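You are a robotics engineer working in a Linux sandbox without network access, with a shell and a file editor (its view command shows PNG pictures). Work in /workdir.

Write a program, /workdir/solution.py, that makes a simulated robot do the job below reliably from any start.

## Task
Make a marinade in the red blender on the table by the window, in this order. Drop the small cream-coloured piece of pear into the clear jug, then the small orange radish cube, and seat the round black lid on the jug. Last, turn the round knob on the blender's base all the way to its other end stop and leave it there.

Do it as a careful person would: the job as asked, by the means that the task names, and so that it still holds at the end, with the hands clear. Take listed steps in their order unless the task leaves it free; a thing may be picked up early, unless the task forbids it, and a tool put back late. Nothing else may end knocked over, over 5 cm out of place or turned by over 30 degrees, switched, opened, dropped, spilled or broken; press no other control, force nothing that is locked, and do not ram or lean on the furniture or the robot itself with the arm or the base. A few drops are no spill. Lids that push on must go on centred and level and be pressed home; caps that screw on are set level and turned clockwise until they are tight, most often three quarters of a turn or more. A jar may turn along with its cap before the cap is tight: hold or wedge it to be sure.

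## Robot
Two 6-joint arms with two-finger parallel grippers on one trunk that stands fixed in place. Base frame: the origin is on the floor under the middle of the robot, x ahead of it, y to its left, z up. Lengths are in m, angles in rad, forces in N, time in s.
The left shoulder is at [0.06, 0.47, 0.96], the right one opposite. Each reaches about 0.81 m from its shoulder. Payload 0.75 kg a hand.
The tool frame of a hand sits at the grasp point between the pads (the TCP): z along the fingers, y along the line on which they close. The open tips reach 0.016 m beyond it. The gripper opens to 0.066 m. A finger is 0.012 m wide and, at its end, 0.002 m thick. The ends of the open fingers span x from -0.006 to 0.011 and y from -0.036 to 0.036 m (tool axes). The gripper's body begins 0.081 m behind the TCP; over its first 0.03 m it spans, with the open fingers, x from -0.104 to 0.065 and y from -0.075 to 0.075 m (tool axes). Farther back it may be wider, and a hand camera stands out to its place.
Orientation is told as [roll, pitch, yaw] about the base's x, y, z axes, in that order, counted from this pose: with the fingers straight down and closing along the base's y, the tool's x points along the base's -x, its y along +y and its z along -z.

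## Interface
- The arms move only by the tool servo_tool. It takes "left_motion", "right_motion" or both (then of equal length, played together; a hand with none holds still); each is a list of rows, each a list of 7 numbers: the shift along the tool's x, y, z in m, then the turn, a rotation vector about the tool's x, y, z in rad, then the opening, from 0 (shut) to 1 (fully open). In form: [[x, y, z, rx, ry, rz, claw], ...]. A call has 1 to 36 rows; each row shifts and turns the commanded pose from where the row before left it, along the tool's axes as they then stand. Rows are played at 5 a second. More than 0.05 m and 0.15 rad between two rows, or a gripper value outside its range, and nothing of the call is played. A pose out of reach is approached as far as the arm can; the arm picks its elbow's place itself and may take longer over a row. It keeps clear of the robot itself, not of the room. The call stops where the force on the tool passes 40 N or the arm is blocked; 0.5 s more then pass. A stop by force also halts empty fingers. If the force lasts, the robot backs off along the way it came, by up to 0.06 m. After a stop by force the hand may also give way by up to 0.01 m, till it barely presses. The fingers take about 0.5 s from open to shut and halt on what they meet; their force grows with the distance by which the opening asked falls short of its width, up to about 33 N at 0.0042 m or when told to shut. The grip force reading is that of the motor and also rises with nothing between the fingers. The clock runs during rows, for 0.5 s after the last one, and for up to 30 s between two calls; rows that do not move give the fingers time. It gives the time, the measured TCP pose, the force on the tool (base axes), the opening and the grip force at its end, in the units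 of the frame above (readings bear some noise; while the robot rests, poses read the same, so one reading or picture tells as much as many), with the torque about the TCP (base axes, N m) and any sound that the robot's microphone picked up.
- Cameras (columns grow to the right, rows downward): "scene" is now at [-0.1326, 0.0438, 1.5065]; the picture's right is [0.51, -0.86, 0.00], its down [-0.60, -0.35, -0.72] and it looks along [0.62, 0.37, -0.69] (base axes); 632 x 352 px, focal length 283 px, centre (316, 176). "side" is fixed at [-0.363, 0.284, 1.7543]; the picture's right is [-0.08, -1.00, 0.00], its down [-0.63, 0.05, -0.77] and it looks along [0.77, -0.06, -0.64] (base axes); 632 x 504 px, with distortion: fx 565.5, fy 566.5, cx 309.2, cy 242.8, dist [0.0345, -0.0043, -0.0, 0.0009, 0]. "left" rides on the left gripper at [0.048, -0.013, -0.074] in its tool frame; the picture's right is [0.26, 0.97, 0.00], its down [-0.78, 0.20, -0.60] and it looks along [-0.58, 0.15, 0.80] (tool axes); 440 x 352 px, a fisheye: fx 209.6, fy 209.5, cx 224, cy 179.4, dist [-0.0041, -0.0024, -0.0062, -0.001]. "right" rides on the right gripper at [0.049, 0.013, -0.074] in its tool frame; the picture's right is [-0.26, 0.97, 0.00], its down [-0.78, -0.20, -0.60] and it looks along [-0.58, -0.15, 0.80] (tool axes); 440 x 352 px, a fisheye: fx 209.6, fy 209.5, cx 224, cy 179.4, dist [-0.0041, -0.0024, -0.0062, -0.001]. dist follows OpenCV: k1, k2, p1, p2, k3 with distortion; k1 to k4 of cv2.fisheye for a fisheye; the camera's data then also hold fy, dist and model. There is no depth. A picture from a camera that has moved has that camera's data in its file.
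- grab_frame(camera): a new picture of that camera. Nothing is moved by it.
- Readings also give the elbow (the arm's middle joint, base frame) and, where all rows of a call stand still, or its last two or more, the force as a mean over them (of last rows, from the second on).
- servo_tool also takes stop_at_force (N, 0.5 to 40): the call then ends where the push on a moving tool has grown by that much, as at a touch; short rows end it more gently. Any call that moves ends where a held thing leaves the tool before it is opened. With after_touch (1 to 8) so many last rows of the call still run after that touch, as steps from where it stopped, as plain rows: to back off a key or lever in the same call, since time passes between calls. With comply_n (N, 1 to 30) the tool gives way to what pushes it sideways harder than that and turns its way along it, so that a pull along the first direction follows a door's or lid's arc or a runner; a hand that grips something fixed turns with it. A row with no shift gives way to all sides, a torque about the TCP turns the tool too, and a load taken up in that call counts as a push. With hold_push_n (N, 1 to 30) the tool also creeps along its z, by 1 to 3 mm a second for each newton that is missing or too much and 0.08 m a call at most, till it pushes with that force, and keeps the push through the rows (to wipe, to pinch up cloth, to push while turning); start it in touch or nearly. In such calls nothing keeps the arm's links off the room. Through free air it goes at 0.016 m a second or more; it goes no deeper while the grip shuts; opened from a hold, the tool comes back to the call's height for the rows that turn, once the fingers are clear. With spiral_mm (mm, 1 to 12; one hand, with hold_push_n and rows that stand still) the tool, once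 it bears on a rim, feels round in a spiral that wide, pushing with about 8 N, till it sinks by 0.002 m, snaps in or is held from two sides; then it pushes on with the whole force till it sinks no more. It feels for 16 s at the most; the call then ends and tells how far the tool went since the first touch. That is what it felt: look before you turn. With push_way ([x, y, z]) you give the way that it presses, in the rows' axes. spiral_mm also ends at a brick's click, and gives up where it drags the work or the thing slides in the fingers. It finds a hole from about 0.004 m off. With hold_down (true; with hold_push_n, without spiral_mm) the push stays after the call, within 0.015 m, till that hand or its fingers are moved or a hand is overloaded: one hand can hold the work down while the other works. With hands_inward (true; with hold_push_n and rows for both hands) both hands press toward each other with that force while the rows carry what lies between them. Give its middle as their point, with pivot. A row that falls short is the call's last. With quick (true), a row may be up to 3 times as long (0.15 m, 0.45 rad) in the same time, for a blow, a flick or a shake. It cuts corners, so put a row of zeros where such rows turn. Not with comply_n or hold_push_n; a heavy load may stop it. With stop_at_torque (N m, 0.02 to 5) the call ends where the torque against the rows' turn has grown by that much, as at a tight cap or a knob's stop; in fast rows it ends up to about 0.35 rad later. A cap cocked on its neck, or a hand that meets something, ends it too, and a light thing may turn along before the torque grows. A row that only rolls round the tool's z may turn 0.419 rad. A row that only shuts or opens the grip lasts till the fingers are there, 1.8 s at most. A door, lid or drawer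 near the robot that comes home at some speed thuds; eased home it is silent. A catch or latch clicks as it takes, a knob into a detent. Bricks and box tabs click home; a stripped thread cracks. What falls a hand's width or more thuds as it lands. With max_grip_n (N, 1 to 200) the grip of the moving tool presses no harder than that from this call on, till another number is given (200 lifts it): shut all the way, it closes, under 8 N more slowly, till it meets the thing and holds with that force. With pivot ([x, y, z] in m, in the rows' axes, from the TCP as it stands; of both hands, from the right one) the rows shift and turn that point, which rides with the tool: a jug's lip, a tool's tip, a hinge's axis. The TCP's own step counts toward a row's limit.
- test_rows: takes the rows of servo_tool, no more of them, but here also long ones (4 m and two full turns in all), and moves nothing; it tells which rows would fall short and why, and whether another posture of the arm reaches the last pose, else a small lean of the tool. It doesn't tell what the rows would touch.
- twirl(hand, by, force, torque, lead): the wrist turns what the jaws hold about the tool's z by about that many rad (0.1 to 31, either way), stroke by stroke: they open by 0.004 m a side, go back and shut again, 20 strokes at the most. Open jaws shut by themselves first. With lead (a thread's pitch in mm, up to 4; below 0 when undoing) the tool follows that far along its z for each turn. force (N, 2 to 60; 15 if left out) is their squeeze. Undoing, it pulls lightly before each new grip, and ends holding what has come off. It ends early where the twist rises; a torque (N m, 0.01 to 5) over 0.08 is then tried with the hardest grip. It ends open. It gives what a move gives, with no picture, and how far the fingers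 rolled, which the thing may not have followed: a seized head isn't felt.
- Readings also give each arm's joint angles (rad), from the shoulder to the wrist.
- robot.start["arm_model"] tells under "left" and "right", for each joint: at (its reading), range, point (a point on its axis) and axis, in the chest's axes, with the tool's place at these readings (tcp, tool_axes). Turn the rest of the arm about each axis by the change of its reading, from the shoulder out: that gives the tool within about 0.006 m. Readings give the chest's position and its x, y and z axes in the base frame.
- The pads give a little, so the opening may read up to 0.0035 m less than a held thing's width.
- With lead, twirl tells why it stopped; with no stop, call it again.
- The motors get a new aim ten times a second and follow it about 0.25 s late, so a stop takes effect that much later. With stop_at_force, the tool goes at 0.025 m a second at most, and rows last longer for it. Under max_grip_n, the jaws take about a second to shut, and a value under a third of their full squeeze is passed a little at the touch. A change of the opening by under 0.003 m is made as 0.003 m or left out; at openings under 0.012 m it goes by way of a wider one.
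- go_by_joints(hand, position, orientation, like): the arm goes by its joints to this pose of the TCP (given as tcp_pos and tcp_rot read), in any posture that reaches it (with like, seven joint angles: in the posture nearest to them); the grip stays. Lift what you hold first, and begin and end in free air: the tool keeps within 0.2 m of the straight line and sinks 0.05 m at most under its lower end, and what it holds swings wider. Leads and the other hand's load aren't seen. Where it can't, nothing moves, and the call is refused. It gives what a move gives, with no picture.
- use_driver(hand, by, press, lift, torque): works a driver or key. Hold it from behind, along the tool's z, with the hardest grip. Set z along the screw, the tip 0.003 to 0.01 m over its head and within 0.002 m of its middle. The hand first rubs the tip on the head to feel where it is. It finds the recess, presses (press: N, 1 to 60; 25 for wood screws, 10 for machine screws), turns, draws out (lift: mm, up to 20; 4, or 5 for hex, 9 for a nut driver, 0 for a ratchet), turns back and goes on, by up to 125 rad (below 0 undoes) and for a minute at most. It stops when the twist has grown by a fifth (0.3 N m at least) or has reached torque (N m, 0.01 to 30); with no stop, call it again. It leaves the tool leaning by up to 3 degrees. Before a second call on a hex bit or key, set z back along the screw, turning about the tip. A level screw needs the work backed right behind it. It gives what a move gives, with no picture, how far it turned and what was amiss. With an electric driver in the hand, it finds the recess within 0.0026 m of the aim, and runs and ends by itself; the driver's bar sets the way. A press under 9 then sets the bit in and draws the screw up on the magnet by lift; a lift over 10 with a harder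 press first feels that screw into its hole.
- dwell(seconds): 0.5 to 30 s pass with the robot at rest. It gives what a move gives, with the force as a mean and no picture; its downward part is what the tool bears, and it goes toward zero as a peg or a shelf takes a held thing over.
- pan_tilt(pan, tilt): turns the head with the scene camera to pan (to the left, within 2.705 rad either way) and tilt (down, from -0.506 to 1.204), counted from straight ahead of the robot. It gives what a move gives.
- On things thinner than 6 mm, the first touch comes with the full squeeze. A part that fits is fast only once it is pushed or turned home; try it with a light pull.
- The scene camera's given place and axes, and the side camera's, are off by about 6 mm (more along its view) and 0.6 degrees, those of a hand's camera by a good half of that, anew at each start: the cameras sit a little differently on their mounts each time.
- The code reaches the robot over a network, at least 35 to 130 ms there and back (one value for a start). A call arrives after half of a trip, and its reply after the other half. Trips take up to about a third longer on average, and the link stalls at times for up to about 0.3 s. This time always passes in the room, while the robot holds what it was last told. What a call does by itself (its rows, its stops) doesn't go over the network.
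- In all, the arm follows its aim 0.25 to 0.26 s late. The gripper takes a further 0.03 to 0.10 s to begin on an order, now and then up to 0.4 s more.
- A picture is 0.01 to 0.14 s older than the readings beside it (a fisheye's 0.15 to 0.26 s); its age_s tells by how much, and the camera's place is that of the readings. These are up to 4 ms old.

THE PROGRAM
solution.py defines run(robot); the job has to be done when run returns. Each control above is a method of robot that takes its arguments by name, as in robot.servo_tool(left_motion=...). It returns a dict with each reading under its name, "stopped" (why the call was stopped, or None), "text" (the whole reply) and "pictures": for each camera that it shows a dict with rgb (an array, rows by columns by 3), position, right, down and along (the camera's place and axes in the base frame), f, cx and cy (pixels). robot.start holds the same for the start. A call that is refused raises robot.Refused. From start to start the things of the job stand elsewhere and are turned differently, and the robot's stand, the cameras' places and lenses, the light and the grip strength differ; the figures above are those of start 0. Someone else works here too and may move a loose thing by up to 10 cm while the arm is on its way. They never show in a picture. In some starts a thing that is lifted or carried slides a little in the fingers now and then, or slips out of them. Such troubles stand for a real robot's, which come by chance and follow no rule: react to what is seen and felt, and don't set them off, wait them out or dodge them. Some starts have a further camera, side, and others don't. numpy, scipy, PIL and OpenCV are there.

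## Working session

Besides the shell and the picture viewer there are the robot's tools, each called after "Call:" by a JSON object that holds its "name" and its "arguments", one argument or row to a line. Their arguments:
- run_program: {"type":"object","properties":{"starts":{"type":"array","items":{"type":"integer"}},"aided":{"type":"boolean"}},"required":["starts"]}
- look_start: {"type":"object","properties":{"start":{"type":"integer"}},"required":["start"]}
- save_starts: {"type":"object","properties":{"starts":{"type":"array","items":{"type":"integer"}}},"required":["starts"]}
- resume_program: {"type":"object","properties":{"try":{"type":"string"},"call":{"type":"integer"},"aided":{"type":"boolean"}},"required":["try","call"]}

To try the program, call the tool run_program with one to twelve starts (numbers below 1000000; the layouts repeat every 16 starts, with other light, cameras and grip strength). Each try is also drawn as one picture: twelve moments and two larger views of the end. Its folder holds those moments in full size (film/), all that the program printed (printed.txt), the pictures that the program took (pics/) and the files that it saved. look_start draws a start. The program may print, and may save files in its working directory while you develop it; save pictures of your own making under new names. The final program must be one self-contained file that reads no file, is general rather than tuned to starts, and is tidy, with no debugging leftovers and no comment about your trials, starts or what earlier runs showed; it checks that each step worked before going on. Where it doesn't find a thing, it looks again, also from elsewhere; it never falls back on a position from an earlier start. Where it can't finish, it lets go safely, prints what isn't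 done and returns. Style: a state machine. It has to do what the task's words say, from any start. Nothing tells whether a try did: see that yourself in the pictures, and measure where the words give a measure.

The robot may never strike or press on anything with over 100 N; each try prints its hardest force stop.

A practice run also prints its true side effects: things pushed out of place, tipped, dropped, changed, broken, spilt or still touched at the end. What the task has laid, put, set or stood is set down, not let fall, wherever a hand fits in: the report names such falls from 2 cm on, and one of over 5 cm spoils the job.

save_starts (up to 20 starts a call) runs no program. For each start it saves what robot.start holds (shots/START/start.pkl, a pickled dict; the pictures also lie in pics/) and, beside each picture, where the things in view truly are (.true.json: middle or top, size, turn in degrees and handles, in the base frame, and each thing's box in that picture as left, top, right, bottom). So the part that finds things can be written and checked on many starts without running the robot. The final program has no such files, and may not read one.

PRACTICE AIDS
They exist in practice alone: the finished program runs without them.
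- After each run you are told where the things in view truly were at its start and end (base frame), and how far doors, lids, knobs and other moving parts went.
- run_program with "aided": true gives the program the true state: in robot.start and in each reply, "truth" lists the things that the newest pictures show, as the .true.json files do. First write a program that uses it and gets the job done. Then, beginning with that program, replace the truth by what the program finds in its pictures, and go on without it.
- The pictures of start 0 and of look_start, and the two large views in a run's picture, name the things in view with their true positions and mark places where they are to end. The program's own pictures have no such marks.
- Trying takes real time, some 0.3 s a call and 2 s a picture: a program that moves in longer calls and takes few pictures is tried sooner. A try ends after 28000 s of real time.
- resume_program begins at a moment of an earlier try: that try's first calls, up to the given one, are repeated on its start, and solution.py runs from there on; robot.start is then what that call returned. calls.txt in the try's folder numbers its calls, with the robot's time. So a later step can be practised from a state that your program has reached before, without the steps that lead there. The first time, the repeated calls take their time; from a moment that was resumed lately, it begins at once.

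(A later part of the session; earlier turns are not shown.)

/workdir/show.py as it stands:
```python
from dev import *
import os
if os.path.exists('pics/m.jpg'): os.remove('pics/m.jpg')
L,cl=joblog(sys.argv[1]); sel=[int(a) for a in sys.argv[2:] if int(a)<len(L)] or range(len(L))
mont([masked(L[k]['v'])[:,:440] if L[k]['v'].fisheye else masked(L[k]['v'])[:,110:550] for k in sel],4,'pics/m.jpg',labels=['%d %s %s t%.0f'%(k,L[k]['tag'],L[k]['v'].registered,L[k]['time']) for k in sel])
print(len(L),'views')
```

```bash
cd /workdir && cat src/e_arm.py src/h_place.py
```

```text
# ---------------------------------------------------------------------------------------------
# An arm with soft joints, whose errors are learned from its camera
# ---------------------------------------------------------------------------------------------
class Arm:
    """Postures and poses are true ones in the cloth's frame, unless called reading or command."""

    # Reading less command after a joint has moved backward and forward, and its growth with the reach.
    LAG = np.array([[0.003, 0.009, 0.004, 0.002, 0.005, 0.003], [-0.003, -0.007, -0.007, -0.002, -0.002, -0.003]])
    SAG = np.array([[0.0, 0.097, 0.025, 0.0, 0.0, 0.0], [0.0, 0.031, 0.017, 0.0, 0.0, 0.0]])
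    # The errors: the joints' zeros, the arm's place, the camera's place and turn on the hand.
    ZERO, PLACE, MOUNT, MOUNT_TURN = np.s_[0:6], np.s_[6:9], np.s_[9:12], np.s_[12:15]
    SPREAD = np.array([0.013, 0.008, 0.008, 0.045, 0.04, 0.05, 0.009, 0.007, 0.002] + [0.004] * 3 + [0.005] * 3)
    WOBBLE = np.diag([0.002] * 3 + [0.0007] * 3) ** 2
    FAST, SLOW, CREEP = 0.03, 0.012, 0.005

    def __init__(self, robot, side):
        self.robot, self.side = robot, side
        self.errors, self.doubt = np.zeros(15), np.diag(self.SPREAD ** 2)
        self.sightings = []
        self.rolls_wanted, self.rolls_seen = list(np.radians([0, 80, -80, 40, -40])), []
        self.lag, self.way = self.LAG.copy(), np.zeros(6, int)
        self.command = self.mount = None
        self.in_step = False    # whether the command is known to be the robot's own
        self.note(robot.start)
        self.claw = min(1.0, self.width / FULL_OPENING)
        self.load = np.zeros((0, 4))
        self.rest = self.reading.copy()

    def note(self, reply):
        angles = np.array(reply[self.side + "_joint angles"])[[0, 1, 3, 4, 5, 6]]
        mirror = -1 if self.side == "left" else 1
        rot = Rotation.from_euler("xyz", reply[self.side + "_tcp_rot"]).as_matrix() @ FINGERS_DOWN
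        self.reading = posture_near(self.side, np.array(reply[self.side + "_tcp_pos"]), rot,
                                    angles * (mirror, 1, 1, mirror, 1, mirror))
        self.width = reply[self.side + "_grip_width"]
        self.reply = reply

    def posture(self):
        return self.reading + self.errors[self.ZERO]

    def pose(self, posture=None):
        pos, rot = forward(self.side, self.posture() if posture is None else posture)[:2]
        return pos + self.errors[self.PLACE], rot

    def postures(self, pos, rot):
        return postures(self.side, pos - self.errors[self.PLACE], rot)

    def posture_for(self, pos, rot, near):
        return posture_near(self.side, pos - self.errors[self.PLACE], rot, near)

    def balls(self, path=None, opening=None):
        """The balls that cover the fingers, the hand, its load and the links, along a path."""
        on_tool = np.concatenate([tool_balls(self.width if opening is None else opening), self.load])
        centres, radii = body_balls(self.side, self.posture()[None] if path is None else path, on_tool)
        return centres + self.errors[self.PLACE], radii

    # -- seeing -------------------------------------------------------------------------------
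    def camera(self, reading, errors):
        pos, rot = forward(self.side, reading + errors[self.ZERO])[:2]
        return (pos + errors[self.PLACE] + rot @ (self.mount[0] + errors[self.MOUNT]),
                rot @ turn(errors[self.MOUNT_TURN]) @ self.mount[1])

    def picture(self):
        """The hand camera's view from where the arm is thought to be."""
        view = View(self.robot.grab_frame(camera=self.side)["pictures"][self.side])
        if self.mount is None:
            pos, rot = forward(self.side, self.reading)[:2]
            self.mount = (view.pos - pos) @ rot, rot.T @ view.rot
        return view.placed(*self.camera(self.reading, self.errors))

    def register(self, view, cloth):
        """The view as the cloth places it, if that shows, with its covariance; else None."""
        moved = [self.camera(self.reading, self.errors + 1e-5 * e) for e in np.eye(15)]
        slope = np.array([np.append(turn_of(rot @ view.rot.T), pos - view.pos) for pos, rot in moved]).T / 1e-5
        expected = slope @ self.doubt @ slope.T + np.diag([0.015] * 3 + [0.006] * 3) ** 2
        return cloth.register(view, expected)

    def learn(self, view, covariance):
        """Fits the arm's errors to all the places where its camera has been found, this one included."""
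        self.sightings.append((self.reading, view.pos, view.rot, np.linalg.inv(np.linalg.cholesky(covariance + self.WOBBLE))))
        readings, places, axes, scales = map(np.array, zip(*self.sightings))

        def misfit(errors):
            pos, rot = self.camera(readings, errors)
            miss = np.hstack([turn_of(axes @ rot.transpose(0, 2, 1)), places - pos])
            return np.append(np.einsum("nij,nj->ni", scales, miss), errors / self.SPREAD)

        fit = least_squares(misfit, self.errors, x_scale=self.SPREAD, loss="soft_l1", f_scale=2.0)
        self.errors, self.doubt = fit.x, np.linalg.inv(fit.jac.T @ fit.jac)

    # -- moving -------------------------------------------------------------------------------
    def leading(self, reading):
        """The command that leaves the joints at this reading, given the way that each has come."""
        pos, _, elbow, wrist = forward(self.side, reading)
        reach = (0.4 * elbow + 0.33 * wrist + 0.27 * pos - SHOULDER[self.side]) @ heading(reading[0])
        return reading - (self.lag + reach * self.SAG)[self.way, np.arange(6)]

    def synchronise(self):
        """Makes the commanded pose a known one, by a move to where the arm is."""
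        command = self.leading(self.reading)
        pos, rot = forward(self.side, command)[:2]
        angles = Rotation.from_matrix(rot @ FINGERS_DOWN).as_euler("xyz")
        try:
            self.note(self.robot.go_by_joints(hand=self.side, position=pos.tolist(), orientation=angles.tolist(),
                                              like=list(self.reply[self.side + "_joint angles"])))
            self.command, self.in_step = command, not self.reply["stopped"]
        except self.robot.Refused:
            self.command = self.reading

    def play(self, rows, **options):
        """False if the rows were stopped or fell short; either resets the commanded pose."""
        for first in range(0, len(rows), 36):
            self.note(self.robot.servo_tool(**{self.side + "_motion": rows[first:first + 36]}, **options))
            if self.reply["stopped"] or "out of reach" in self.reply["text"]:
                self.in_step = False
                return False
        return True

    def rows(self, commands):
        """The rows that take the commanded pose through these postures."""
        rows = []
        for first, last in zip(commands, commands[1:]):
            for count in itertools.count(1):
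                pos, rot = forward(self.side, np.linspace(first, last, count + 1))[:2]
                shift = np.einsum("nij,ni->nj", rot[:-1], np.diff(pos, axis=0))
                swing = turn_of(rot[:-1].transpose(0, 2, 1) @ rot[1:])
                if norm(shift).max() < 0.048 and norm(swing).max() < 0.145:
                    break
            rows += np.hstack([shift, swing, np.full((count, 1), self.claw)]).tolist()
        return rows

    def follow(self, path, pace, free=True):
        """Takes the joints along a path, leading each by its friction. False if it was stopped."""
        joints = np.arange(6)
        if not self.in_step:
            self.synchronise()
        aim, moved, commands = self.reading, np.zeros(6, bool), [self.command]
        for reading in paced(self.side, np.vstack([aim, path - self.errors[self.ZERO]]), pace):
            ahead = (reading - aim) * (2 * self.way - 1)
            going = (ahead > np.where(moved, 0, 0.001)) | (ahead < -0.002)
            self.way = np.where(going, reading > aim, self.way).astype(int)
            aim = np.where(going, reading, aim)
            moved |= going
            commands.append(np.where(moved, self.leading(aim), self.command))
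        self.command = commands[-1]
        done = self.play(self.rows(commands))
        if done and free:
            miss = moved * np.clip(self.reading - aim, -0.012, 0.012)
            self.lag[self.way, joints] += 0.6 * miss
            self.lag[1 - self.way, joints] += 0.2 * miss
        return done

    def line(self, pos, rot):
        """The path on which the TCP goes straight to a pose."""
        here, axes = self.pose()
        swing = turn_of(rot @ axes.T)
        path = [self.posture()]
        for share in np.linspace(0, 1, 2 + int(norm(pos - here) / 0.02 + norm(swing) / 0.1))[1:]:
            path.append(self.posture_for(here + share * (pos - here), turn(share * swing) @ axes, path[-1]))

    def short_of(self, goal):
        """How far the tool is from where a posture has it; a turn counts as at the back of the fingers."""
        (here, axes), (pos, rot) = self.pose(), self.pose(goal)
        return max(norm(pos - here), 0.08 * norm(turn_of(rot @ axes.T)))

    def settle(self, goal):
        """Takes up what little a move has left of the way to a posture, and tells whether the arm is there."""
        for _ in range(3):
            if 0.0015 < self.short_of(goal) < 0.03 and not self.follow(goal[None], self.SLOW):
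                return False
        arrived = self.short_of(goal) < 0.008
        self.in_step &= arrived
        return arrived

    def relax(self):
        """Takes back whatever the hand presses with."""
        if self.in_step:
            commands = np.linspace(self.command, self.leading(self.reading), 4)
            self.command = commands[-1]
            self.play(self.rows(commands))

    def wait(self):
        self.play([[0.0] * 6 + [self.claw]])

    def grip(self, opening, force=None):
        """Sets the fingers' opening (m) and gives them the time to get there."""
        self.claw = float(np.clip(opening / FULL_OPENING, 0, 1))
        for _ in range(3):
            if self.play([[0.0] * 6 + [self.claw]] * 3, **({"max_grip_n": force} if force else {})):
                break
        return self.width

    def holds(self):
        return self.claw == 0 and self.width > 0.012


# ---------------------------------------------------------------------------------------------
# The workplace: what is known of it, and the ways to look and move in it
# ---------------------------------------------------------------------------------------------
class Trouble(Exception):
    """A step didn't work."""


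class Search:
    """Where to look next for a thing: at fair leads, wherever the table hasn't been seen from above, then at faint leads."""

    LOOKS = 40
    FAINT, FAIR, CLEAR = 0.22, 0.4, 0.55

    def __init__(self, spots):
        self.unseen = spots
        self.leads, self.visited, self.stands = [], [], []

    def promise(self, lead):
        return lead.score - 0.25 * sum(apart(lead.centre, place) < 0.03 for place in self.visited)

    def targets(self, place):
        """The places to look at, from this one on; near ones are preferred."""
        for _ in range(self.LOOKS):
            leads = [lead for lead in self.leads if self.promise(lead) > (self.FAIR if len(self.unseen) else self.FAINT)]
            if leads:
                place = max(leads, key=lambda lead: self.promise(lead) - 0.1 * apart(lead.centre, place)).centre
            elif len(self.unseen):
                crowd = (norm(self.unseen[:, None] - self.unseen) < 0.1).sum(1)
                place = self.unseen[np.argmax(crowd - 50 * norm(self.unseen - place))]
            else:
                return
            place = at_height(place, TABLE_Z + 0.012)
            self.visited.append(place)
            self.unseen = self.unseen[norm(self.unseen - place) > 0.03]
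            yield place

    def looks(self, target):
        """The options to look at a target, rather from where the camera hasn't been."""
        for cost, poses, tag in looks_down(target, (0.2, 0.25, 0.16)):
            lens = poses[0][0] + poses[0][1] @ LENS
            yield cost + 0.5 * sum(norm(lens - stand) < 0.04 for stand in self.stands), poses, tag

    def note(self, view, leads):
        """Takes note of a look that hasn't settled the matter."""
        self.stands.append(view.pos)
        self.leads += leads
        if view.registered and len(self.unseen):
            shown = view.shows(self.unseen[:, None] + 0.03 * circle(UP, 6)).reshape(-1, 6).all(1)
            self.unseen = self.unseen[~shown | (unit(self.unseen - view.pos)[:, 2] > -0.8)]


class Workplace:
    HEAD_DOUBT = np.diag([0.017] * 3 + [0.011] * 3) ** 2

    def __init__(self, robot):
        self.robot = robot
        self.arms = [Arm(robot, side) for side in SHOULDER]
        self.room = Room(self.arms)
        self.arm = None         # the arm at work
        self.cloth = self.blender = self.head = None
        self.found = {}         # where the loose things lie, by name
        self.witnesses = []     # the hands' views of the blender where it now stands
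        self.recent = []        # the hands' views that haven't been searched yet

    def other(self, arm):
        return self.arms[arm is self.arms[0]]

    def nearest_arm(self):
        return min(self.arms, key=lambda arm: apart(self.blender.foot, SHOULDER[arm.side]))

    def place_blender(self, blender):
        self.blender = blender
        self.room.things.update(blender_posts(blender))

    def place(self, kind, match):
        self.found[kind] = match
        self.room.things[kind] = loose_posts(kind, match.centre)

    def forget(self, kind):
        self.found.pop(kind, None)
        self.room.things.pop(kind, None)

    def in_reach(self, points):
        """Whether these places lie on the table, and not behind the blender."""
        ahead = (points - self.blender.foot) @ heading(self.blender.facing)
        return (self.cloth.margin(points) > -0.04) & (ahead > -0.15)

    def spots(self, away, margin):
        """Places on the table, a check apart, at least so far away from the blender's axis and within the edges."""
        points = self.cloth.grid(self.blender.foot, self.cloth.REACH, 1)[0].reshape(-1, 3)
        return points[self.in_reach(points) & (norm(points - self.blender.foot) > away) & (self.cloth.margin(points) > margin)]

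    # -- looking ------------------------------------------------------------------------------
    def without_arms(self, view, holder=None):
        for arm in self.arms:
            centres, radii = arm.balls()
            part = FINGERS if arm is holder else np.r_[:len(tool_balls(0)), -len(LINK_RADII):0]
            view.hide_balls(centres[0, part], radii[part])
        return view

    def overview(self):
        """A picture of the scene camera, placed by the cloth once that has been found."""
        view = View(self.robot.grab_frame(camera="scene")["pictures"]["scene"])
        if self.head:
            view = view.placed(*self.head)
            view.registered = True
        return self.without_arms(view)

    def take_bearings(self):
        """Finds the cloth and the blender with the scene camera, if they show where it looks."""
        view = self.overview()
        foot = Blender.spot(view)
        self.cloth = None if foot is None else Cloth.find(view, foot)
        fit = self.cloth and self.cloth.register(view, self.HEAD_DOUBT)
        if not fit:
            return False
        view = fit[0]
        blender, agree = Blender.fit([view], foot, reach=0.04)
        if agree < 0.3 or view.project(blender.mouth + 0.06 * UP).min() < 30:
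            return False
        self.head = view.pos, view.rot
        self.cloth.extend(view)
        self.place_blender(blender)
        return True

    def glance(self, arm):
        """A picture of a hand's camera, placed by the arm."""
        arm.wait()
        return self.without_arms(arm.picture(), arm)

    def look(self, arm):
        """A picture of a hand's camera; where it shows the cloth, that places it and the arm learns from it."""
        view = self.glance(arm)
        fit = arm.register(view, self.cloth)
        if fit is None:
            return view
        view, covariance = fit
        if len(arm.sightings) < 2:
            # The checks are all alike, so the blender has to tell which is which.
            shifted = [view.placed(view.pos + self.cloth.axes @ shift * CHECK, view.rot)
                       for shift in itertools.product((0, -1, 1), repeat=2)]
            view = max(shifted, key=lambda other: self.blender.agreement(other) + 12 * (other is shifted[0]))
        arm.learn(view, covariance)
        self.cloth.extend(view)
        if apart(view.pos, self.blender.foot) > 0.17 and self.blender.shows_in(view):
            self.witnesses.append(view)
        return view

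    def calibrate(self, arm):
        """Looks at the cloth with the wrist rolled in different ways, unless the arm has done so."""
        spots = self.spots(0.13, 0)
        front = self.blender.foot + 0.2 * heading(self.blender.facing)
        awkward = (norm(spots - front) + 2 * np.maximum(0, 0.08 - self.cloth.margin(spots))
                   + 3 * np.maximum(0, norm(spots - SHOULDER[arm.side]) - 0.58))
        spots = spots[np.argsort(awkward)[:12]]
        while arm.rolls_wanted and len(arm.rolls_seen) < 3:
            roll = arm.rolls_wanted[0]
            options = [(cost + 0.1 * rank, poses, tag) for rank, spot in enumerate(spots)
                       for cost, poses, tag in looks_down(spot, (0.28, 0.22), [bearing(spot - SHOULDER[arm.side]) + roll])]
            if self.reach(arm, options):
                self.recent.append(self.look(arm))
                arm.rolls_seen += [roll] * self.recent[-1].registered
            arm.rolls_wanted.pop(0)
        if not arm.sightings:
            raise Trouble(f"the {arm.side} hand's camera doesn't make out the cloth")

    def update_blender(self):
        """Finds the blender anew, and tells whether it stands elsewhere than was thought."""
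        view, old = self.overview(), self.blender
        foot = Blender.spot(view)
        if foot is not None:
            blender, agree = Blender.fit([view], foot, reach=0.04)
            if agree > 0.42 and blender.shows_in(view) and apart(blender.foot, old.foot) > 0.012:
                self.witnesses = []
                self.place_blender(blender)
        blender, agree = Blender.fit(self.witnesses[-6:] + [view], self.blender.foot, self.blender.facing, 0.01)
        if agree > 0.25:
            self.place_blender(blender)
        return apart(self.blender.foot, old.foot) > 0.01

    # -- moving -------------------------------------------------------------------------------
    def travel(self, arm, way, pace):
        """Follows the path that way() gives, and slowly once more after a stop. False if there is none."""
        for speed in (pace, pace / 3):
            path = way()
            if path is None:
                return False
            held = arm.holds()
            done = arm.follow(path, speed) and arm.settle(path[-1])
            if held and not arm.holds():
                raise Trouble(f"the {arm.side} hand has lost what it held")
            if done:
                return True
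        raise Trouble(f"the {arm.side} arm didn't get where it was sent")

    def go(self, arm, goal):
        """Takes the arm to a posture by a free way, which with a load leads over the table if it can."""
        def way():
            least = min(0.04, self.cloth.margin(arm.pose(np.array([arm.posture(), goal]))[0]).min() - 0.005)
            path = self.room.route(arm, goal, lambda places: self.cloth.margin(places) > least) if arm.holds() else None
            return self.room.route(arm, goal) if path is None else path

        return self.travel(arm, way, arm.FAST)

    def slide(self, pos, rot):
        """Takes the working hand straight to a pose."""
        self.travel(self.arm, lambda: self.arm.line(pos, rot), self.arm.SLOW)

    def press(self, pos, rot):
        """Eases the working hand toward a pose that it may not reach; it presses as it falls short."""
        self.arm.follow(self.arm.line(pos, rot), self.arm.CREEP, free=False)

    def reach(self, arm, options, opening=None, handled=()):
        """Takes the arm to the first pose of the best option that it can get to; gives the plan, or None."""
        for plan in itertools.islice(self.room.plans(arm, options, opening, handled), 5):
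            if self.go(arm, plan.path[0]):
                return plan
        return None

    def parking(self, arm):
        """The posture that the arm had at first, turned away from the blender if that is near."""
        outward = np.array([1 if arm.side == "left" else -1, 0, 0, 0, 0, 0])
        choices = arm.rest + np.array([0, 0.4, -0.4, 0.8, 1.2])[:, None] * outward
        return choices[np.argmax(np.minimum(norm(forward(arm.side, choices)[0] - self.blender.mouth), 0.27))]

    def parked(self, arm):
        return norm(self.parking(arm) - arm.posture()) < 0.2

    def park(self, arm):
        if not self.parked(arm):
            self.go(arm, self.parking(arm))

    def engage(self, arm):
        """Makes this arm the one at work."""
        self.park(self.other(arm))
        self.arm = arm
        self.calibrate(arm)

    def approach(self, options, opening=None, handled=()):
        """Like reach, by the arm that its options suit best, with the fingers opened so far."""
        options = {arm: list(options(arm)) for arm in self.arms}
        plans = filter(None, (self.room.best(arm, options[arm], opening, handled) for arm in self.arms))
        for arm in [plan.arm for plan in sorted(plans, key=lambda plan: plan.cost + (plan.arm is not self.arm))]:
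            self.engage(arm)
            if opening:
                arm.grip(opening)
            plan = self.reach(arm, options[arm], opening, handled)
            if plan:
                return plan
        return None

    def let_go(self):
        """Opens the working hand if anything is in it, and draws it back along its fingers if it is near a thing."""
        arm = self.arm
        arm.relax()
        arm.load = np.zeros((0, 4))
        if arm.holds():
            arm.grip(arm.width + 0.025)
        if self.room.clearance(arm, arm.posture()[None])[0] < 0.02:
            pos, rot = arm.pose()
            self.slide(pos - 0.05 * rot[:, 2] + 0.012 * UP, rot)
        arm.grip(FULL_OPENING)
```

```bash
cd /workdir && cat src/f_room.py src/g_poses.py; cat exp/log.py; sed -n 1,70p runs/027_start44/log.txt | cut -c1-260
```

```text
# ---------------------------------------------------------------------------------------------
# Keeping clear
# ---------------------------------------------------------------------------------------------
def posts(foot, shapes):
    """Upright cylinders (x, y, radius, low, high) from shapes (radius, low, high) over a foot."""
    return np.array([(foot[0], foot[1], radius, foot[2] + low, foot[2] + high) for radius, low, high in shapes])


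def inside_out(*excess):
    """The signed distance to a solid, from how far a point lies beyond each of its bounds."""
    excess = np.stack(excess, -1)
    return norm(np.maximum(excess, 0)) + np.minimum(excess.max(-1), 0)


class Room:
    """What stands in the arms' way, as upright cylinders under the things' names."""

    SHELF = (0.18, 0.63, 0.835)
    MARGIN = 0.035

    def __init__(self, arms):
        self.arms = arms
        self.things = {"robot": np.concatenate([posts(at_height(s, 0.8), [(0.075, 0, 0.1), (0.055, 0, 0.2)])
                                                for s in SHOULDER.values()]
                                               + [posts((-0.1, 0, 0.8), [(0.12, 0, 0.85)])])}
        self.random = np.random.default_rng(0)

    def clearance(self, arm, path, opening=None, handled=()):
        """The least free space round the arm at each posture; fingers and load may touch what is handled."""
        centres, radii = arm.balls(path, opening)
        x, y, z = np.moveaxis(centres, -1, 0)
        gaps = {"table": z - TABLE_Z,
                "shelf": inside_out(x - self.SHELF[0], np.abs(y) - self.SHELF[1], z - self.SHELF[2])}
        for name, shapes in self.things.items():
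            px, py, radius, low, high = shapes.T[..., None, None]
            gaps[name] = inside_out(np.hypot(x - px, y - py) - radius, np.maximum(z - high, low - z)).min(0)
        gaps["robot"][:, -3:] = 1
        for other in self.arms:
            if other is not arm:
                others, sizes = other.balls()
                near = norm(others[0] - centres.mean((0, 1))) < 0.2 + norm(centres - centres.mean((0, 1))).max()
                if near.any():
                    gaps["arm"] = (norm(centres[:, :, None] - others[0, near]) - sizes[near]).min(-1)
        load = np.s_[len(radii) - len(LINK_RADII) - len(arm.load):-len(LINK_RADII)]
        for name in set(handled) & set(gaps):
            gaps[name][:, FINGERS] = gaps[name][:, load] = 1
        return (np.min(list(gaps.values()), 0) - radii).min(1)

    def route(self, arm, goal, allowed=None):
        """A free path to a posture, or None. Next to its ends it may be as tight as they are.

        allowed tells of places whether the TCP may pass there.
        """
        start = arm.posture()
        ends = np.array([start, goal])
        tight, places = self.clearance(arm, ends), arm.pose(ends)[0]

        def free(path, margin):
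            passed = arm.pose(path)[0]
            needed = np.minimum(margin, (tight - 0.003 + 0.2 * norm(passed[:, None] - places)).min(1))
            return (self.clearance(arm, path) >= needed) & (allowed(passed) if allowed else True)

        def passable(first, last, margin):
            leg = between(first, last)
            return steerable(leg) and free(leg, margin).all()

        if passable(start, goal, self.MARGIN):
            return between(start, goal)
        for margin, spread in ((self.MARGIN, 0.3), (0.025, 0.45), (0.015, 0.6)):
            # Stops on the way keep the hand's slope as far as they can, and always with a load.
            aside = self.random.normal(0, spread, (400, 6)) * (0.5, 1, 1, 0, 0, 0) * self.random.uniform(0.2, 1.5, (400, 1))
            aside[:, 4] = -aside[:, 1] - aside[:, 2]
            stops = start + np.clip(self.random.uniform(-0.2, 1.2, (400, 1)), 0, 1) * (goal - start) + aside
            stops = stops[[within_range(q) for q in stops]] if len(arm.load) else np.clip(stops, LOWEST, HIGHEST)
            stops = np.vstack([ends, stops[free(stops, margin + 0.005) & (np.abs(stops[:, 4]) > STRAIGHT)][:120]])
            spots = np.hstack([arm.pose(stops)[0] * (1.5, 1.5, 1), 0.1 * stops])
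            cost = norm(spots[:, None] - spots) + 0.05
            for _ in range(400):
                length, previous = dijkstra(cost, indices=1, return_predecessors=True)
                if np.isinf(length[0]):
                    break
                chain = [0]
                while chain[-1] != 1:
                    chain.append(previous[chain[-1]])
                blocked = [(a, b) for a, b in zip(chain, chain[1:]) if not passable(stops[a], stops[b], margin)]
                if not blocked:
                    return through(stops[chain])
                for a, b in blocked:
                    cost[a, b] = cost[b, a] = 0
        return None

    def strain(self, arm, path, opening=None, handled=()):
        """How awkward a series of postures is; infinite if it is out of range or touches something."""
        gap = self.clearance(arm, path, opening, handled).min()
        room = np.minimum(path - LOWEST, HIGHEST - path).min(0)
        if gap < 0.004 or room.min() < 0:
            return np.inf
        twist = np.abs(path[:, [3, 5]]).max(0) @ (0.3, 0.1)
        stretch = 2 * max(0, 1.0 - path[:, 2].min())
        return 60 * max(0, 0.025 - gap) + 3 * np.maximum(0, 0.25 - room).sum() + twist + stretch

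    def plans(self, arm, options, opening=None, handled=()):
        """The ways in which the arm can take these options (cost, poses, tag), the least awkward first."""
        found = []
        for cost, poses, tag in sorted(options, key=lambda option: option[0]):
            while found and found[0].cost <= cost:
                yield found.pop(0)
            for first in arm.postures(*poses[0]):
                path = [first]
                for pose in poses[1:]:
                    path += sorted(arm.postures(*pose), key=lambda q: norm(q - path[-1]))[:1]
                if len(path) == len(poses) and np.abs(np.diff(path + path[-1:], axis=0)).max() < 1.0:
                    total = cost + 0.05 * norm(first - arm.posture()) + self.strain(arm, np.array(path), opening, handled)
                    if np.isfinite(total):
                        found.append(Plan(total, arm, np.array(path), poses, tag))
                        found.sort(key=lambda plan: plan.cost)
        yield from found

    def best(self, arm, options, opening=None, handled=()):
        """The least awkward plan once the other arm is out of the way, or None."""
        alone = copy.copy(self)
        alone.arms = [arm]
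        return next(alone.plans(arm, options, opening, handled), None)


def blender_posts(blender):
    """The blender, and the part of the table behind it, where the arms have no business."""
    foot, front, side = blender.foot, heading(blender.facing), heading(blender.facing + np.pi / 2)
    return {"base": posts(foot, [(0.086, 0, 0.075), (0.08, 0, 0.11), (0.07, 0, 0.135), (0.058, 0, 0.22)]),
            "dial": posts(foot + 0.092 * front, [(0.018, 0.068, 0.102)]),
            "jug": posts(foot, [(0.063, 0.22, 0.28), (0.069, 0.28, 0.355)]),
            "handle": np.concatenate([posts(foot + reach * side, [(0.02, 0.215, 0.34)]) for reach in (0.08, 0.104)]),
            "behind": np.concatenate([posts(foot - 0.3 * front + 0.1 * k * side, [(0.125, 0, 0.22)]) for k in range(-3, 4)])}


def loose_posts(kind, centre):
    if kind == "lid":
        return posts(centre, [(0.072, 0, 0.024), (0.026, 0, 0.04)])
    return posts(at_height(centre, TABLE_Z), [(0.016, 0, 0.02)])


# ---------------------------------------------------------------------------------------------
# Ways to hold the hand, as options (cost, poses, tag) for Room.plans
# ---------------------------------------------------------------------------------------------
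PINCH = np.array([0.0025, 0.0, 0.009])
LOW_CORNER = np.array([0.011, 0.0, 0.016])
HIGH_CORNER = np.array([-0.006, 0.0, 0.016])
LENS = np.array([0.048, 0.0, -0.074])


def looks_down(target, distances, yaws=np.radians(np.arange(0, 360, 30))):
    """The camera sees the target as nearly from above as may be; earlier distances are preferred."""
    for (rank, distance), yaw, tilt, lead in itertools.product(
            enumerate(distances), yaws, np.radians([-20, -10, 0, 10, 20, 30]), np.radians([10, 22])):
        rot = aimed(yaw, tilt)
        sight = rot @ (-np.sin(lead), 0.0, np.cos(lead))
        yield 2 * (tilt + lead) ** 2 - 0.5 * lead + 0.15 * rank, [(target - distance * sight - rot @ LENS, rot)], None


def looks_across(arm, target):
    """The camera sees the target from the side, with the table behind it."""
    inward = 1 if arm.side == "right" else -1
    for distance, height, tilt, swing in itertools.product(
            (0.28, 0.35, 0.45, 0.55, 0.7), (0.06, 0.12), np.radians([20, 35, 50]), np.radians([-15, 0, 15, 30])):
        yaw = bearing(target - SHOULDER[arm.side]) + inward * swing
        yield 3 * distance + 0.5 * tilt - 0.3 * swing, [(target - distance * heading(yaw) + height * UP, aimed(yaw, tilt))], None


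def piece_grasps(kind, centre, yaw):
    for quarter, skew, tilt in itertools.product(range(4), np.radians([0, 15, -15, 30, -30]),
                                                 np.radians([0, 15, -15, 30, -30, 45, 55])):
        rot = aimed(yaw + quarter * np.pi / 2 + skew, tilt)
        pos = at_height(centre - rot @ PINCH, TABLE_Z + 0.004 - min((rot @ LOW_CORNER)[2], (rot @ HIGH_CORNER)[2]))
        cost = 0.8 * abs(tilt) + 3 * abs(skew) + 0.3 * (kind == "pear" and quarter % 2)
        yield cost, [(pos - 0.06 * rot[:, 2], rot), (pos, rot)], None


def poses_over(arm, point, held, tilts, lifts, swings=(0, 15, -15, 30, -30)):
    """A point of the tool (held) at these heights over a point, the fingers pointing away from the shoulder."""
    for tilt, swing in itertools.product(tilts, np.radians(swings)):
        rot = aimed(bearing(point - SHOULDER[arm.side]) + swing, tilt)
        yield 0.3 * abs(tilt) + abs(swing), [(point + lift * UP - rot @ held, rot) for lift in lifts], None


def drops(arm, blender):
    for lift in (0.025, 0.035, 0.05):
        for cost, poses, tag in poses_over(arm, blender.mouth, PINCH, np.radians(np.arange(20, 80, 10)), [lift]):
            yield cost + 10 * lift, poses, tag


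def lid_grasps(arm, foot, tilt):
    return poses_over(arm, foot + KNOB_GRIP, LOW_CORNER, [tilt], (0.06, 0), (0, 15, -15, 30, -30, 50, -50, 70, -70))


def lid_seatings(arm, blender, tilt):
    return poses_over(arm, blender.mouth + KNOB_GRIP, LOW_CORNER, [tilt], (0.03, -0.02))


def dial_strokes(blender):
    """The fingers come from above at a slant, and swing with the dial round its axis."""
    point, axis = blender.disc + 0.004 * blender.outward, -blender.outward
    for slant, sweep, middle, back in itertools.product(
            np.radians([25, 35, 45, 55, 62]), np.radians([70, 48, 36]), np.radians([0, 20, -20, 45, -45]), (0.05, 0.025)):
        level = aimed(blender.facing + np.pi, np.pi / 2 - blender.DIAL_RISE - slant)
        turned = [turn((middle + share * sweep) * axis) @ level for share in (-0.5, -0.25, 0, 0.25, 0.5)]
        poses = [(point - rot @ HIGH_CORNER, rot) for rot in turned]
        before, after = ((pos - back * rot[:, 2] + (0.05 - back) * UP, rot) for pos, rot in (poses[0], poses[-1]))
        yield 0.6 * slant - 0.5 * sweep + 0.5 * abs(middle) - 4 * back, [before] + poses + [after], sweep
import pickle, time, traceback, inspect, functools
np.set_printoptions(precision=4,suppress=True,linewidth=200)
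LOG=[]; OUT=[]; _print=print
def print(*a): OUT.append(' '.join(map(str,a)))
def _t(self): return max(r.reply['time'] for r in self.arms)
def _mm(v): return (np.asarray(v)*1000).round(1).tolist()
def _wrap(name):
    f=getattr(Workplace,name)
    def g(self,*a,**k):
        v=f(self,*a,**k); fr=[x.function for x in inspect.stack(0)[1:8] if x.function not in('g','h')]
        if fr[0]=='look': return v
        LOG.append(dict(tag=(a[0].side if a else 'scene')+' '+fr[0],stack=fr,rgb=v.rgb.astype(np.uint8),open=np.packbits(v.open>0.5),view={k:x for k,x in v.__dict__.items() if k not in('rgb','open')},
            truth=self.robot._truth,arms={r.side:(r.pose(),r.width) for r in self.arms},blender=self.blender and (self.blender.foot,self.blender.facing),held=self.held,level=self.level,arm=self.arm and self.arm.side,time=_t(self),
            step=self.todo[:1],found={k:tuple(m) for k,m in self.found.items()}))
        if name=='look' and not v.registered: print('   unregistered',len(LOG)-1,LOG[-1]['tag'])
        return v
    setattr(Workplace,name,g)
_wrap('look'); _wrap('overview'); _wrap('glance')
def _after(cls,name,show):
    f=getattr(cls,name)
    @functools.wraps(f)
    def h(self,*a,**k):
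        r=f(self,*a,**k); show(self,r,*a); return r
    setattr(cls,name,h)
def _state(name):
    f=getattr(Job,name)
    @functools.wraps(f)
    def h(self):
        print('%s [%s] t%.0f v%d c%d %s'%(name,''.join(self.todo[:1]),_t(self),len(LOG),self.robot.n,self.arm and self.arm.side))
        try: return f(self)
        except Trouble: raise
        except Exception: print('EXC',traceback.format_exc()); raise
    setattr(Job,name,h)
for _n in 'survey find pick_piece carry_piece drop_piece pick_lid carry_lid align_lid press_lid check_lid reach_dial turn_dial check_dial finish hand_over recover give_up'.split(): _state(_n)
_after(Job,'sightings',lambda s,r,v,kind,e=None: e is not None and print('   see',kind,'at',_mm(e[:2]),[(round(float(m.score),2),_mm((m.centre-e)[:2])) for m in r[:3]]))
_after(Blender,'dial_angle',lambda s,r,v: print('   dial %.0f clarity %.2f'%(np.degrees(r[0]),r[1])))
_after(Arm,'grip',lambda s,r,o,f=None: o==0 and print('   grip',r,'tilt %.0f'%np.degrees(np.arccos(-s.pose()[1][2,2]))))
_after(Workplace,'press',lambda s,r,p,R: print('   press short',_mm(s.arm.pose()[0]-p),'F',s.arm.reply[s.arm.side+'_force']))
_after(Job,'lid_in_hand',lambda s,r: print('   in hand: rel mouth',_mm(r[0]-s.blender.mouth),'lean',np.degrees(r[1][:2]).round(1),'held',_mm(s.held),'tilt %.1f'%np.degrees(np.arccos(-s.level[2,2])),'elbow %.2f'%s.arm.reading[2]))
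_after(Arm,'settle',lambda s,r,g: s.short_of(g)>0.004 and print('   !! settled %.1f'%(1000*s.short_of(g)),g.round(2)))
_AG=[0]; _frl=fit_raised_lid
def fit_raised_lid(v,f,*a):
    r=_frl(v,f,*a); _AG[0]=r[2]
    print('   lidfit',len(v),_mm(r[0]-f),'lean %.1f'%np.degrees(norm(r[1]-UP)),'%.2f'%r[2])
    return r
_W=[]
def _warm(s,r,v):
    _W.append(r)
    if len(_W)==2:
        c=_W[0]-_W[1]; c=c[np.isfinite(c)]; _W.clear(); print('   warmth n%d'%len(c),len(c) and '%.1f'%(c.max()-np.median(c)))
_after(Blender,'floor_warmth',_warm)
class Spy:
    def __init__(s,r): s.r=r; s.start=r.start; s.Refused=r.Refused; s._truth=r.start.get('truth'); s.n=0
    def __getattr__(s,n):
        f=getattr(s.r,n)
        def g(**k):
            s.n+=1
            try: o=f(**k)
            except s.Refused as e: print('   !! refused',n,str(e)[:200]); raise
            if n=='grab_frame': s._truth=o.get('truth')
            if o.get('stopped'): print('   !! stopped',n,o['stopped'],o.get('time'))
            for l in o.get('text','').splitlines():
                if 'out of reach' in l: print('   !! short',l[55:],o.get(l.split()[0]+'_joint angles'))
                if 'heard' in l.lower(): print('   ~',o.get('time'),l)
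            return o
        return g
def run(robot):
    job=Job(Spy(robot))
    try: job.run()
    except Exception: print('EXC',traceback.format_exc())
    finally:
        print('cpu %.0f'%time.process_time(),'calls',job.robot.n,'blender',job.blender and (_mm(job.blender.foot[:2]),round(np.degrees(job.blender.facing),1)))
        open('log.txt','w').write('\n'.join(OUT)+'\n')
        short=dict(survey='S',find='f',pick_piece='p',carry_piece='c',drop_piece='d',pick_lid='P',carry_lid='C',align_lid='A',press_lid='R',check_lid='K',reach_dial='r',turn_dial='t',check_dial='k',finish='F')
        _print(' '.join(short.get(l.split()[0],l.split()[0]) for l in OUT if ' [' in l[:15] and l[0]!=' ' and not l.startswith('cpu')))
        for l in OUT:
            if l.startswith(('EXC','   !!','The ','Not ')) or (l[0]!=' ' and l.split()[0].endswith(':')): _print(l[:1200] if l.startswith('EXC') else l[:110])
        for e in LOG: e['rgb']=cv2.imencode('.png',e['rgb'])[1]
        pickle.dump((LOG,job.cloth.__dict__),open('log.pkl','wb'))
survey [pear] t0 v0 c0 None
find [pear] t25 v5 c15 left
   see pear at [268.1, 504.1] [(0.97, [1.4, 0.5]), (0.97, [1.4, 0.5])]
pick_piece [pear] t31 v7 c20 left
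   see pear at [269.5, 504.6] [(1.04, [-0.4, 0.5]), (1.0, [-0.4, 0.5])]
   grip 0.0313 tilt 15
carry_piece [pear] t46 v8 c28 left
   !! stopped servo_tool stopped in row 13 (left hand): the held thing left the tool; the commanded pose is now the measured one 50.5
   ~ 50.5 heard: thud, thud, thud
carry_piece: the left hand has lost what it held
recover [pear] t50 v8 c29 left
find [pear] t58 v8 c33 left
   see pear at [300.7, 636.7] [(0.35, [194.1, -2.4])]
   see pear at [213.2, 670.0] []
   see pear at [294.2, 814.3] [(0.33, [-90.1, 51.9])]
   see pear at [434.3, 829.4] []
   see pear at [527.7, 839.5] [(0.24, [-163.2, -144.2])]
   see pear at [507.6, 1026.3] []
   see pear at [502.6, 1073.0] []
   see pear at [549.3, 1078.0] []
   see pear at [554.3, 1031.3] []
   see pear at [601.0, 1036.3] []
   see pear at [320.8, 1006.2] []
   see pear at [269.1, 1047.8] []
   see pear at [242.5, 856.0] []
   see pear at [496.1, 694.4] []
   see pear at [547.8, 652.7] []
   see pear at [223.4, 669.7] [(0.24, [223.9, 121.6])]
   see pear at [344.5, 347.3] [(0.52, [183.6, -19.3])]
   see pear at [528.1, 328.0] []
   see pear at [526.3, 414.2] []
   see pear at [228.5, 609.0] []
   see pear at [297.8, 342.3] [(0.52, [199.1, -58.7])]
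   see pear at [496.8, 283.6] []
   see pear at [589.5, 704.4] []
   see pear at [494.8, 634.3] []
   see pear at [267.3, 248.5] [(0.3, [175.7, 21.3])]
   see pear at [270.2, 248.8] [(0.3, [209.7, 91.5]), (0.25, [78.7, 12.0])]
   see pear at [260.2, 287.1] [(0.49, [174.6, -9.1]), (0.37, [69.2, 106.3])]
   see pear at [434.8, 278.0] []
   see pear at [300.5, 252.1] []
   see pear at [346.6, 257.0] [(0.38, [179.2, 22.5]), (0.23, [155.3, 48.1])]
   see pear at [329.4, 393.4] []
   see pear at [385.6, 261.2] [(0.28, [-32.5, -0.2]), (0.28, [-34.0, 1.0])]
   see pear at [229.0, 563.8] [(0.38, [163.8, 83.3])]
   see pear at [392.8, 647.1] []
   see pear at [204.1, 866.2] [(0.24, [192.2, 105.2])]
   see pear at [479.9, 340.3] []
   see pear at [528.1, 328.0] []
   see pear at [496.8, 283.6] []
   warmth n68 2.0
The pear doesn't show.
give_up [pear] t392 v86 c223 left
finish [pear] t395 v86 c225 left
Not done: drop the pear into the jug; drop the radish into the jug; seat the lid on the jug; turn the knob to its other end stop
cpu 142 calls 229 blender ([435.8, 503.8], np.float64(177.7))
```

```bash
cd /workdir && ls runs/027_start44 runs/027_start44/film | head -40; grep -h "grip" runs/022_start44/log.txt runs/020_start*/log.txt | head -60; python3 show.py 027_start44 6 7
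```

```text
runs/027_start44:
calls.txt
film
film.png
log.pkl
log.txt
pics
printed.txt
solution.py

runs/027_start44/film:
00_0s.png
01_36s.png
02_78s.png
03_101s.png
04_130s.png
05_175s.png
06_238s.png
07_286s.png
08_306s.png
09_350s.png
10_382s.png
11_407s.png
   grip 0.0319 tilt 15
   grip 0.0227 tilt 0
   grip 0.0508 tilt 35
   grip 0.0332 tilt 47
   grip 0.0334 tilt 47
   grip 0.0332 tilt 43
   grip 0.022 tilt 0
   grip 0.0213 tilt 30
   grip 0.0504 tilt 46
   grip 0.0325 tilt 66
   grip 0.0322 tilt 66
   grip 0.0305 tilt 0
   grip 0.0218 tilt 30
   grip 0.0506 tilt 40
   grip 0.0326 tilt 66
   grip 0.0331 tilt 67
   grip 0.0209 tilt 0
   grip 0.0217 tilt 15
   grip 0.0505 tilt 60
   grip 0.0327 tilt 66
   grip 0.0327 tilt 66
   grip 0.0287 tilt 15
   grip 0.0224 tilt 45
   grip 0.0505 tilt 45
   grip 0.0323 tilt 66
   grip 0.0325 tilt 66
   grip 0.021 tilt 30
   grip 0.0216 tilt 0
   grip 0.0508 tilt 36
   grip 0.0325 tilt 66
   grip 0.0327 tilt 66
   grip 0.0208 tilt 1
   grip 0.0216 tilt 15
   grip 0.0502 tilt 40
   grip 0.0324 tilt 66
   grip 0.0324 tilt 66
   grip 0.021 tilt 1
   grip 0.0216 tilt 15
   grip 0.0504 tilt 55
   grip 0.0323 tilt 66
   grip 0.0319 tilt 66
   grip 0.0208 tilt 0
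   grip 0.0214 tilt 30
   grip 0.0499 tilt 46
   grip 0.0323 tilt 66
   grip 0.0326 tilt 66
   grip 0.0346 tilt 45
   grip 0.0214 tilt 1
   grip 0.0506 tilt 30
   grip 0.032 tilt 66
   grip 0.0323 tilt 66
   grip 0.0208 tilt 15
   grip 0.0214 tilt 30
   grip 0.0508 tilt 40
   grip 0.0325 tilt 66
   grip 0.0325 tilt 66
   grip 0.0208 tilt 0
   grip 0.0216 tilt 30
   grip 0.05 tilt 45
   grip 0.05 tilt 46
86 views
```

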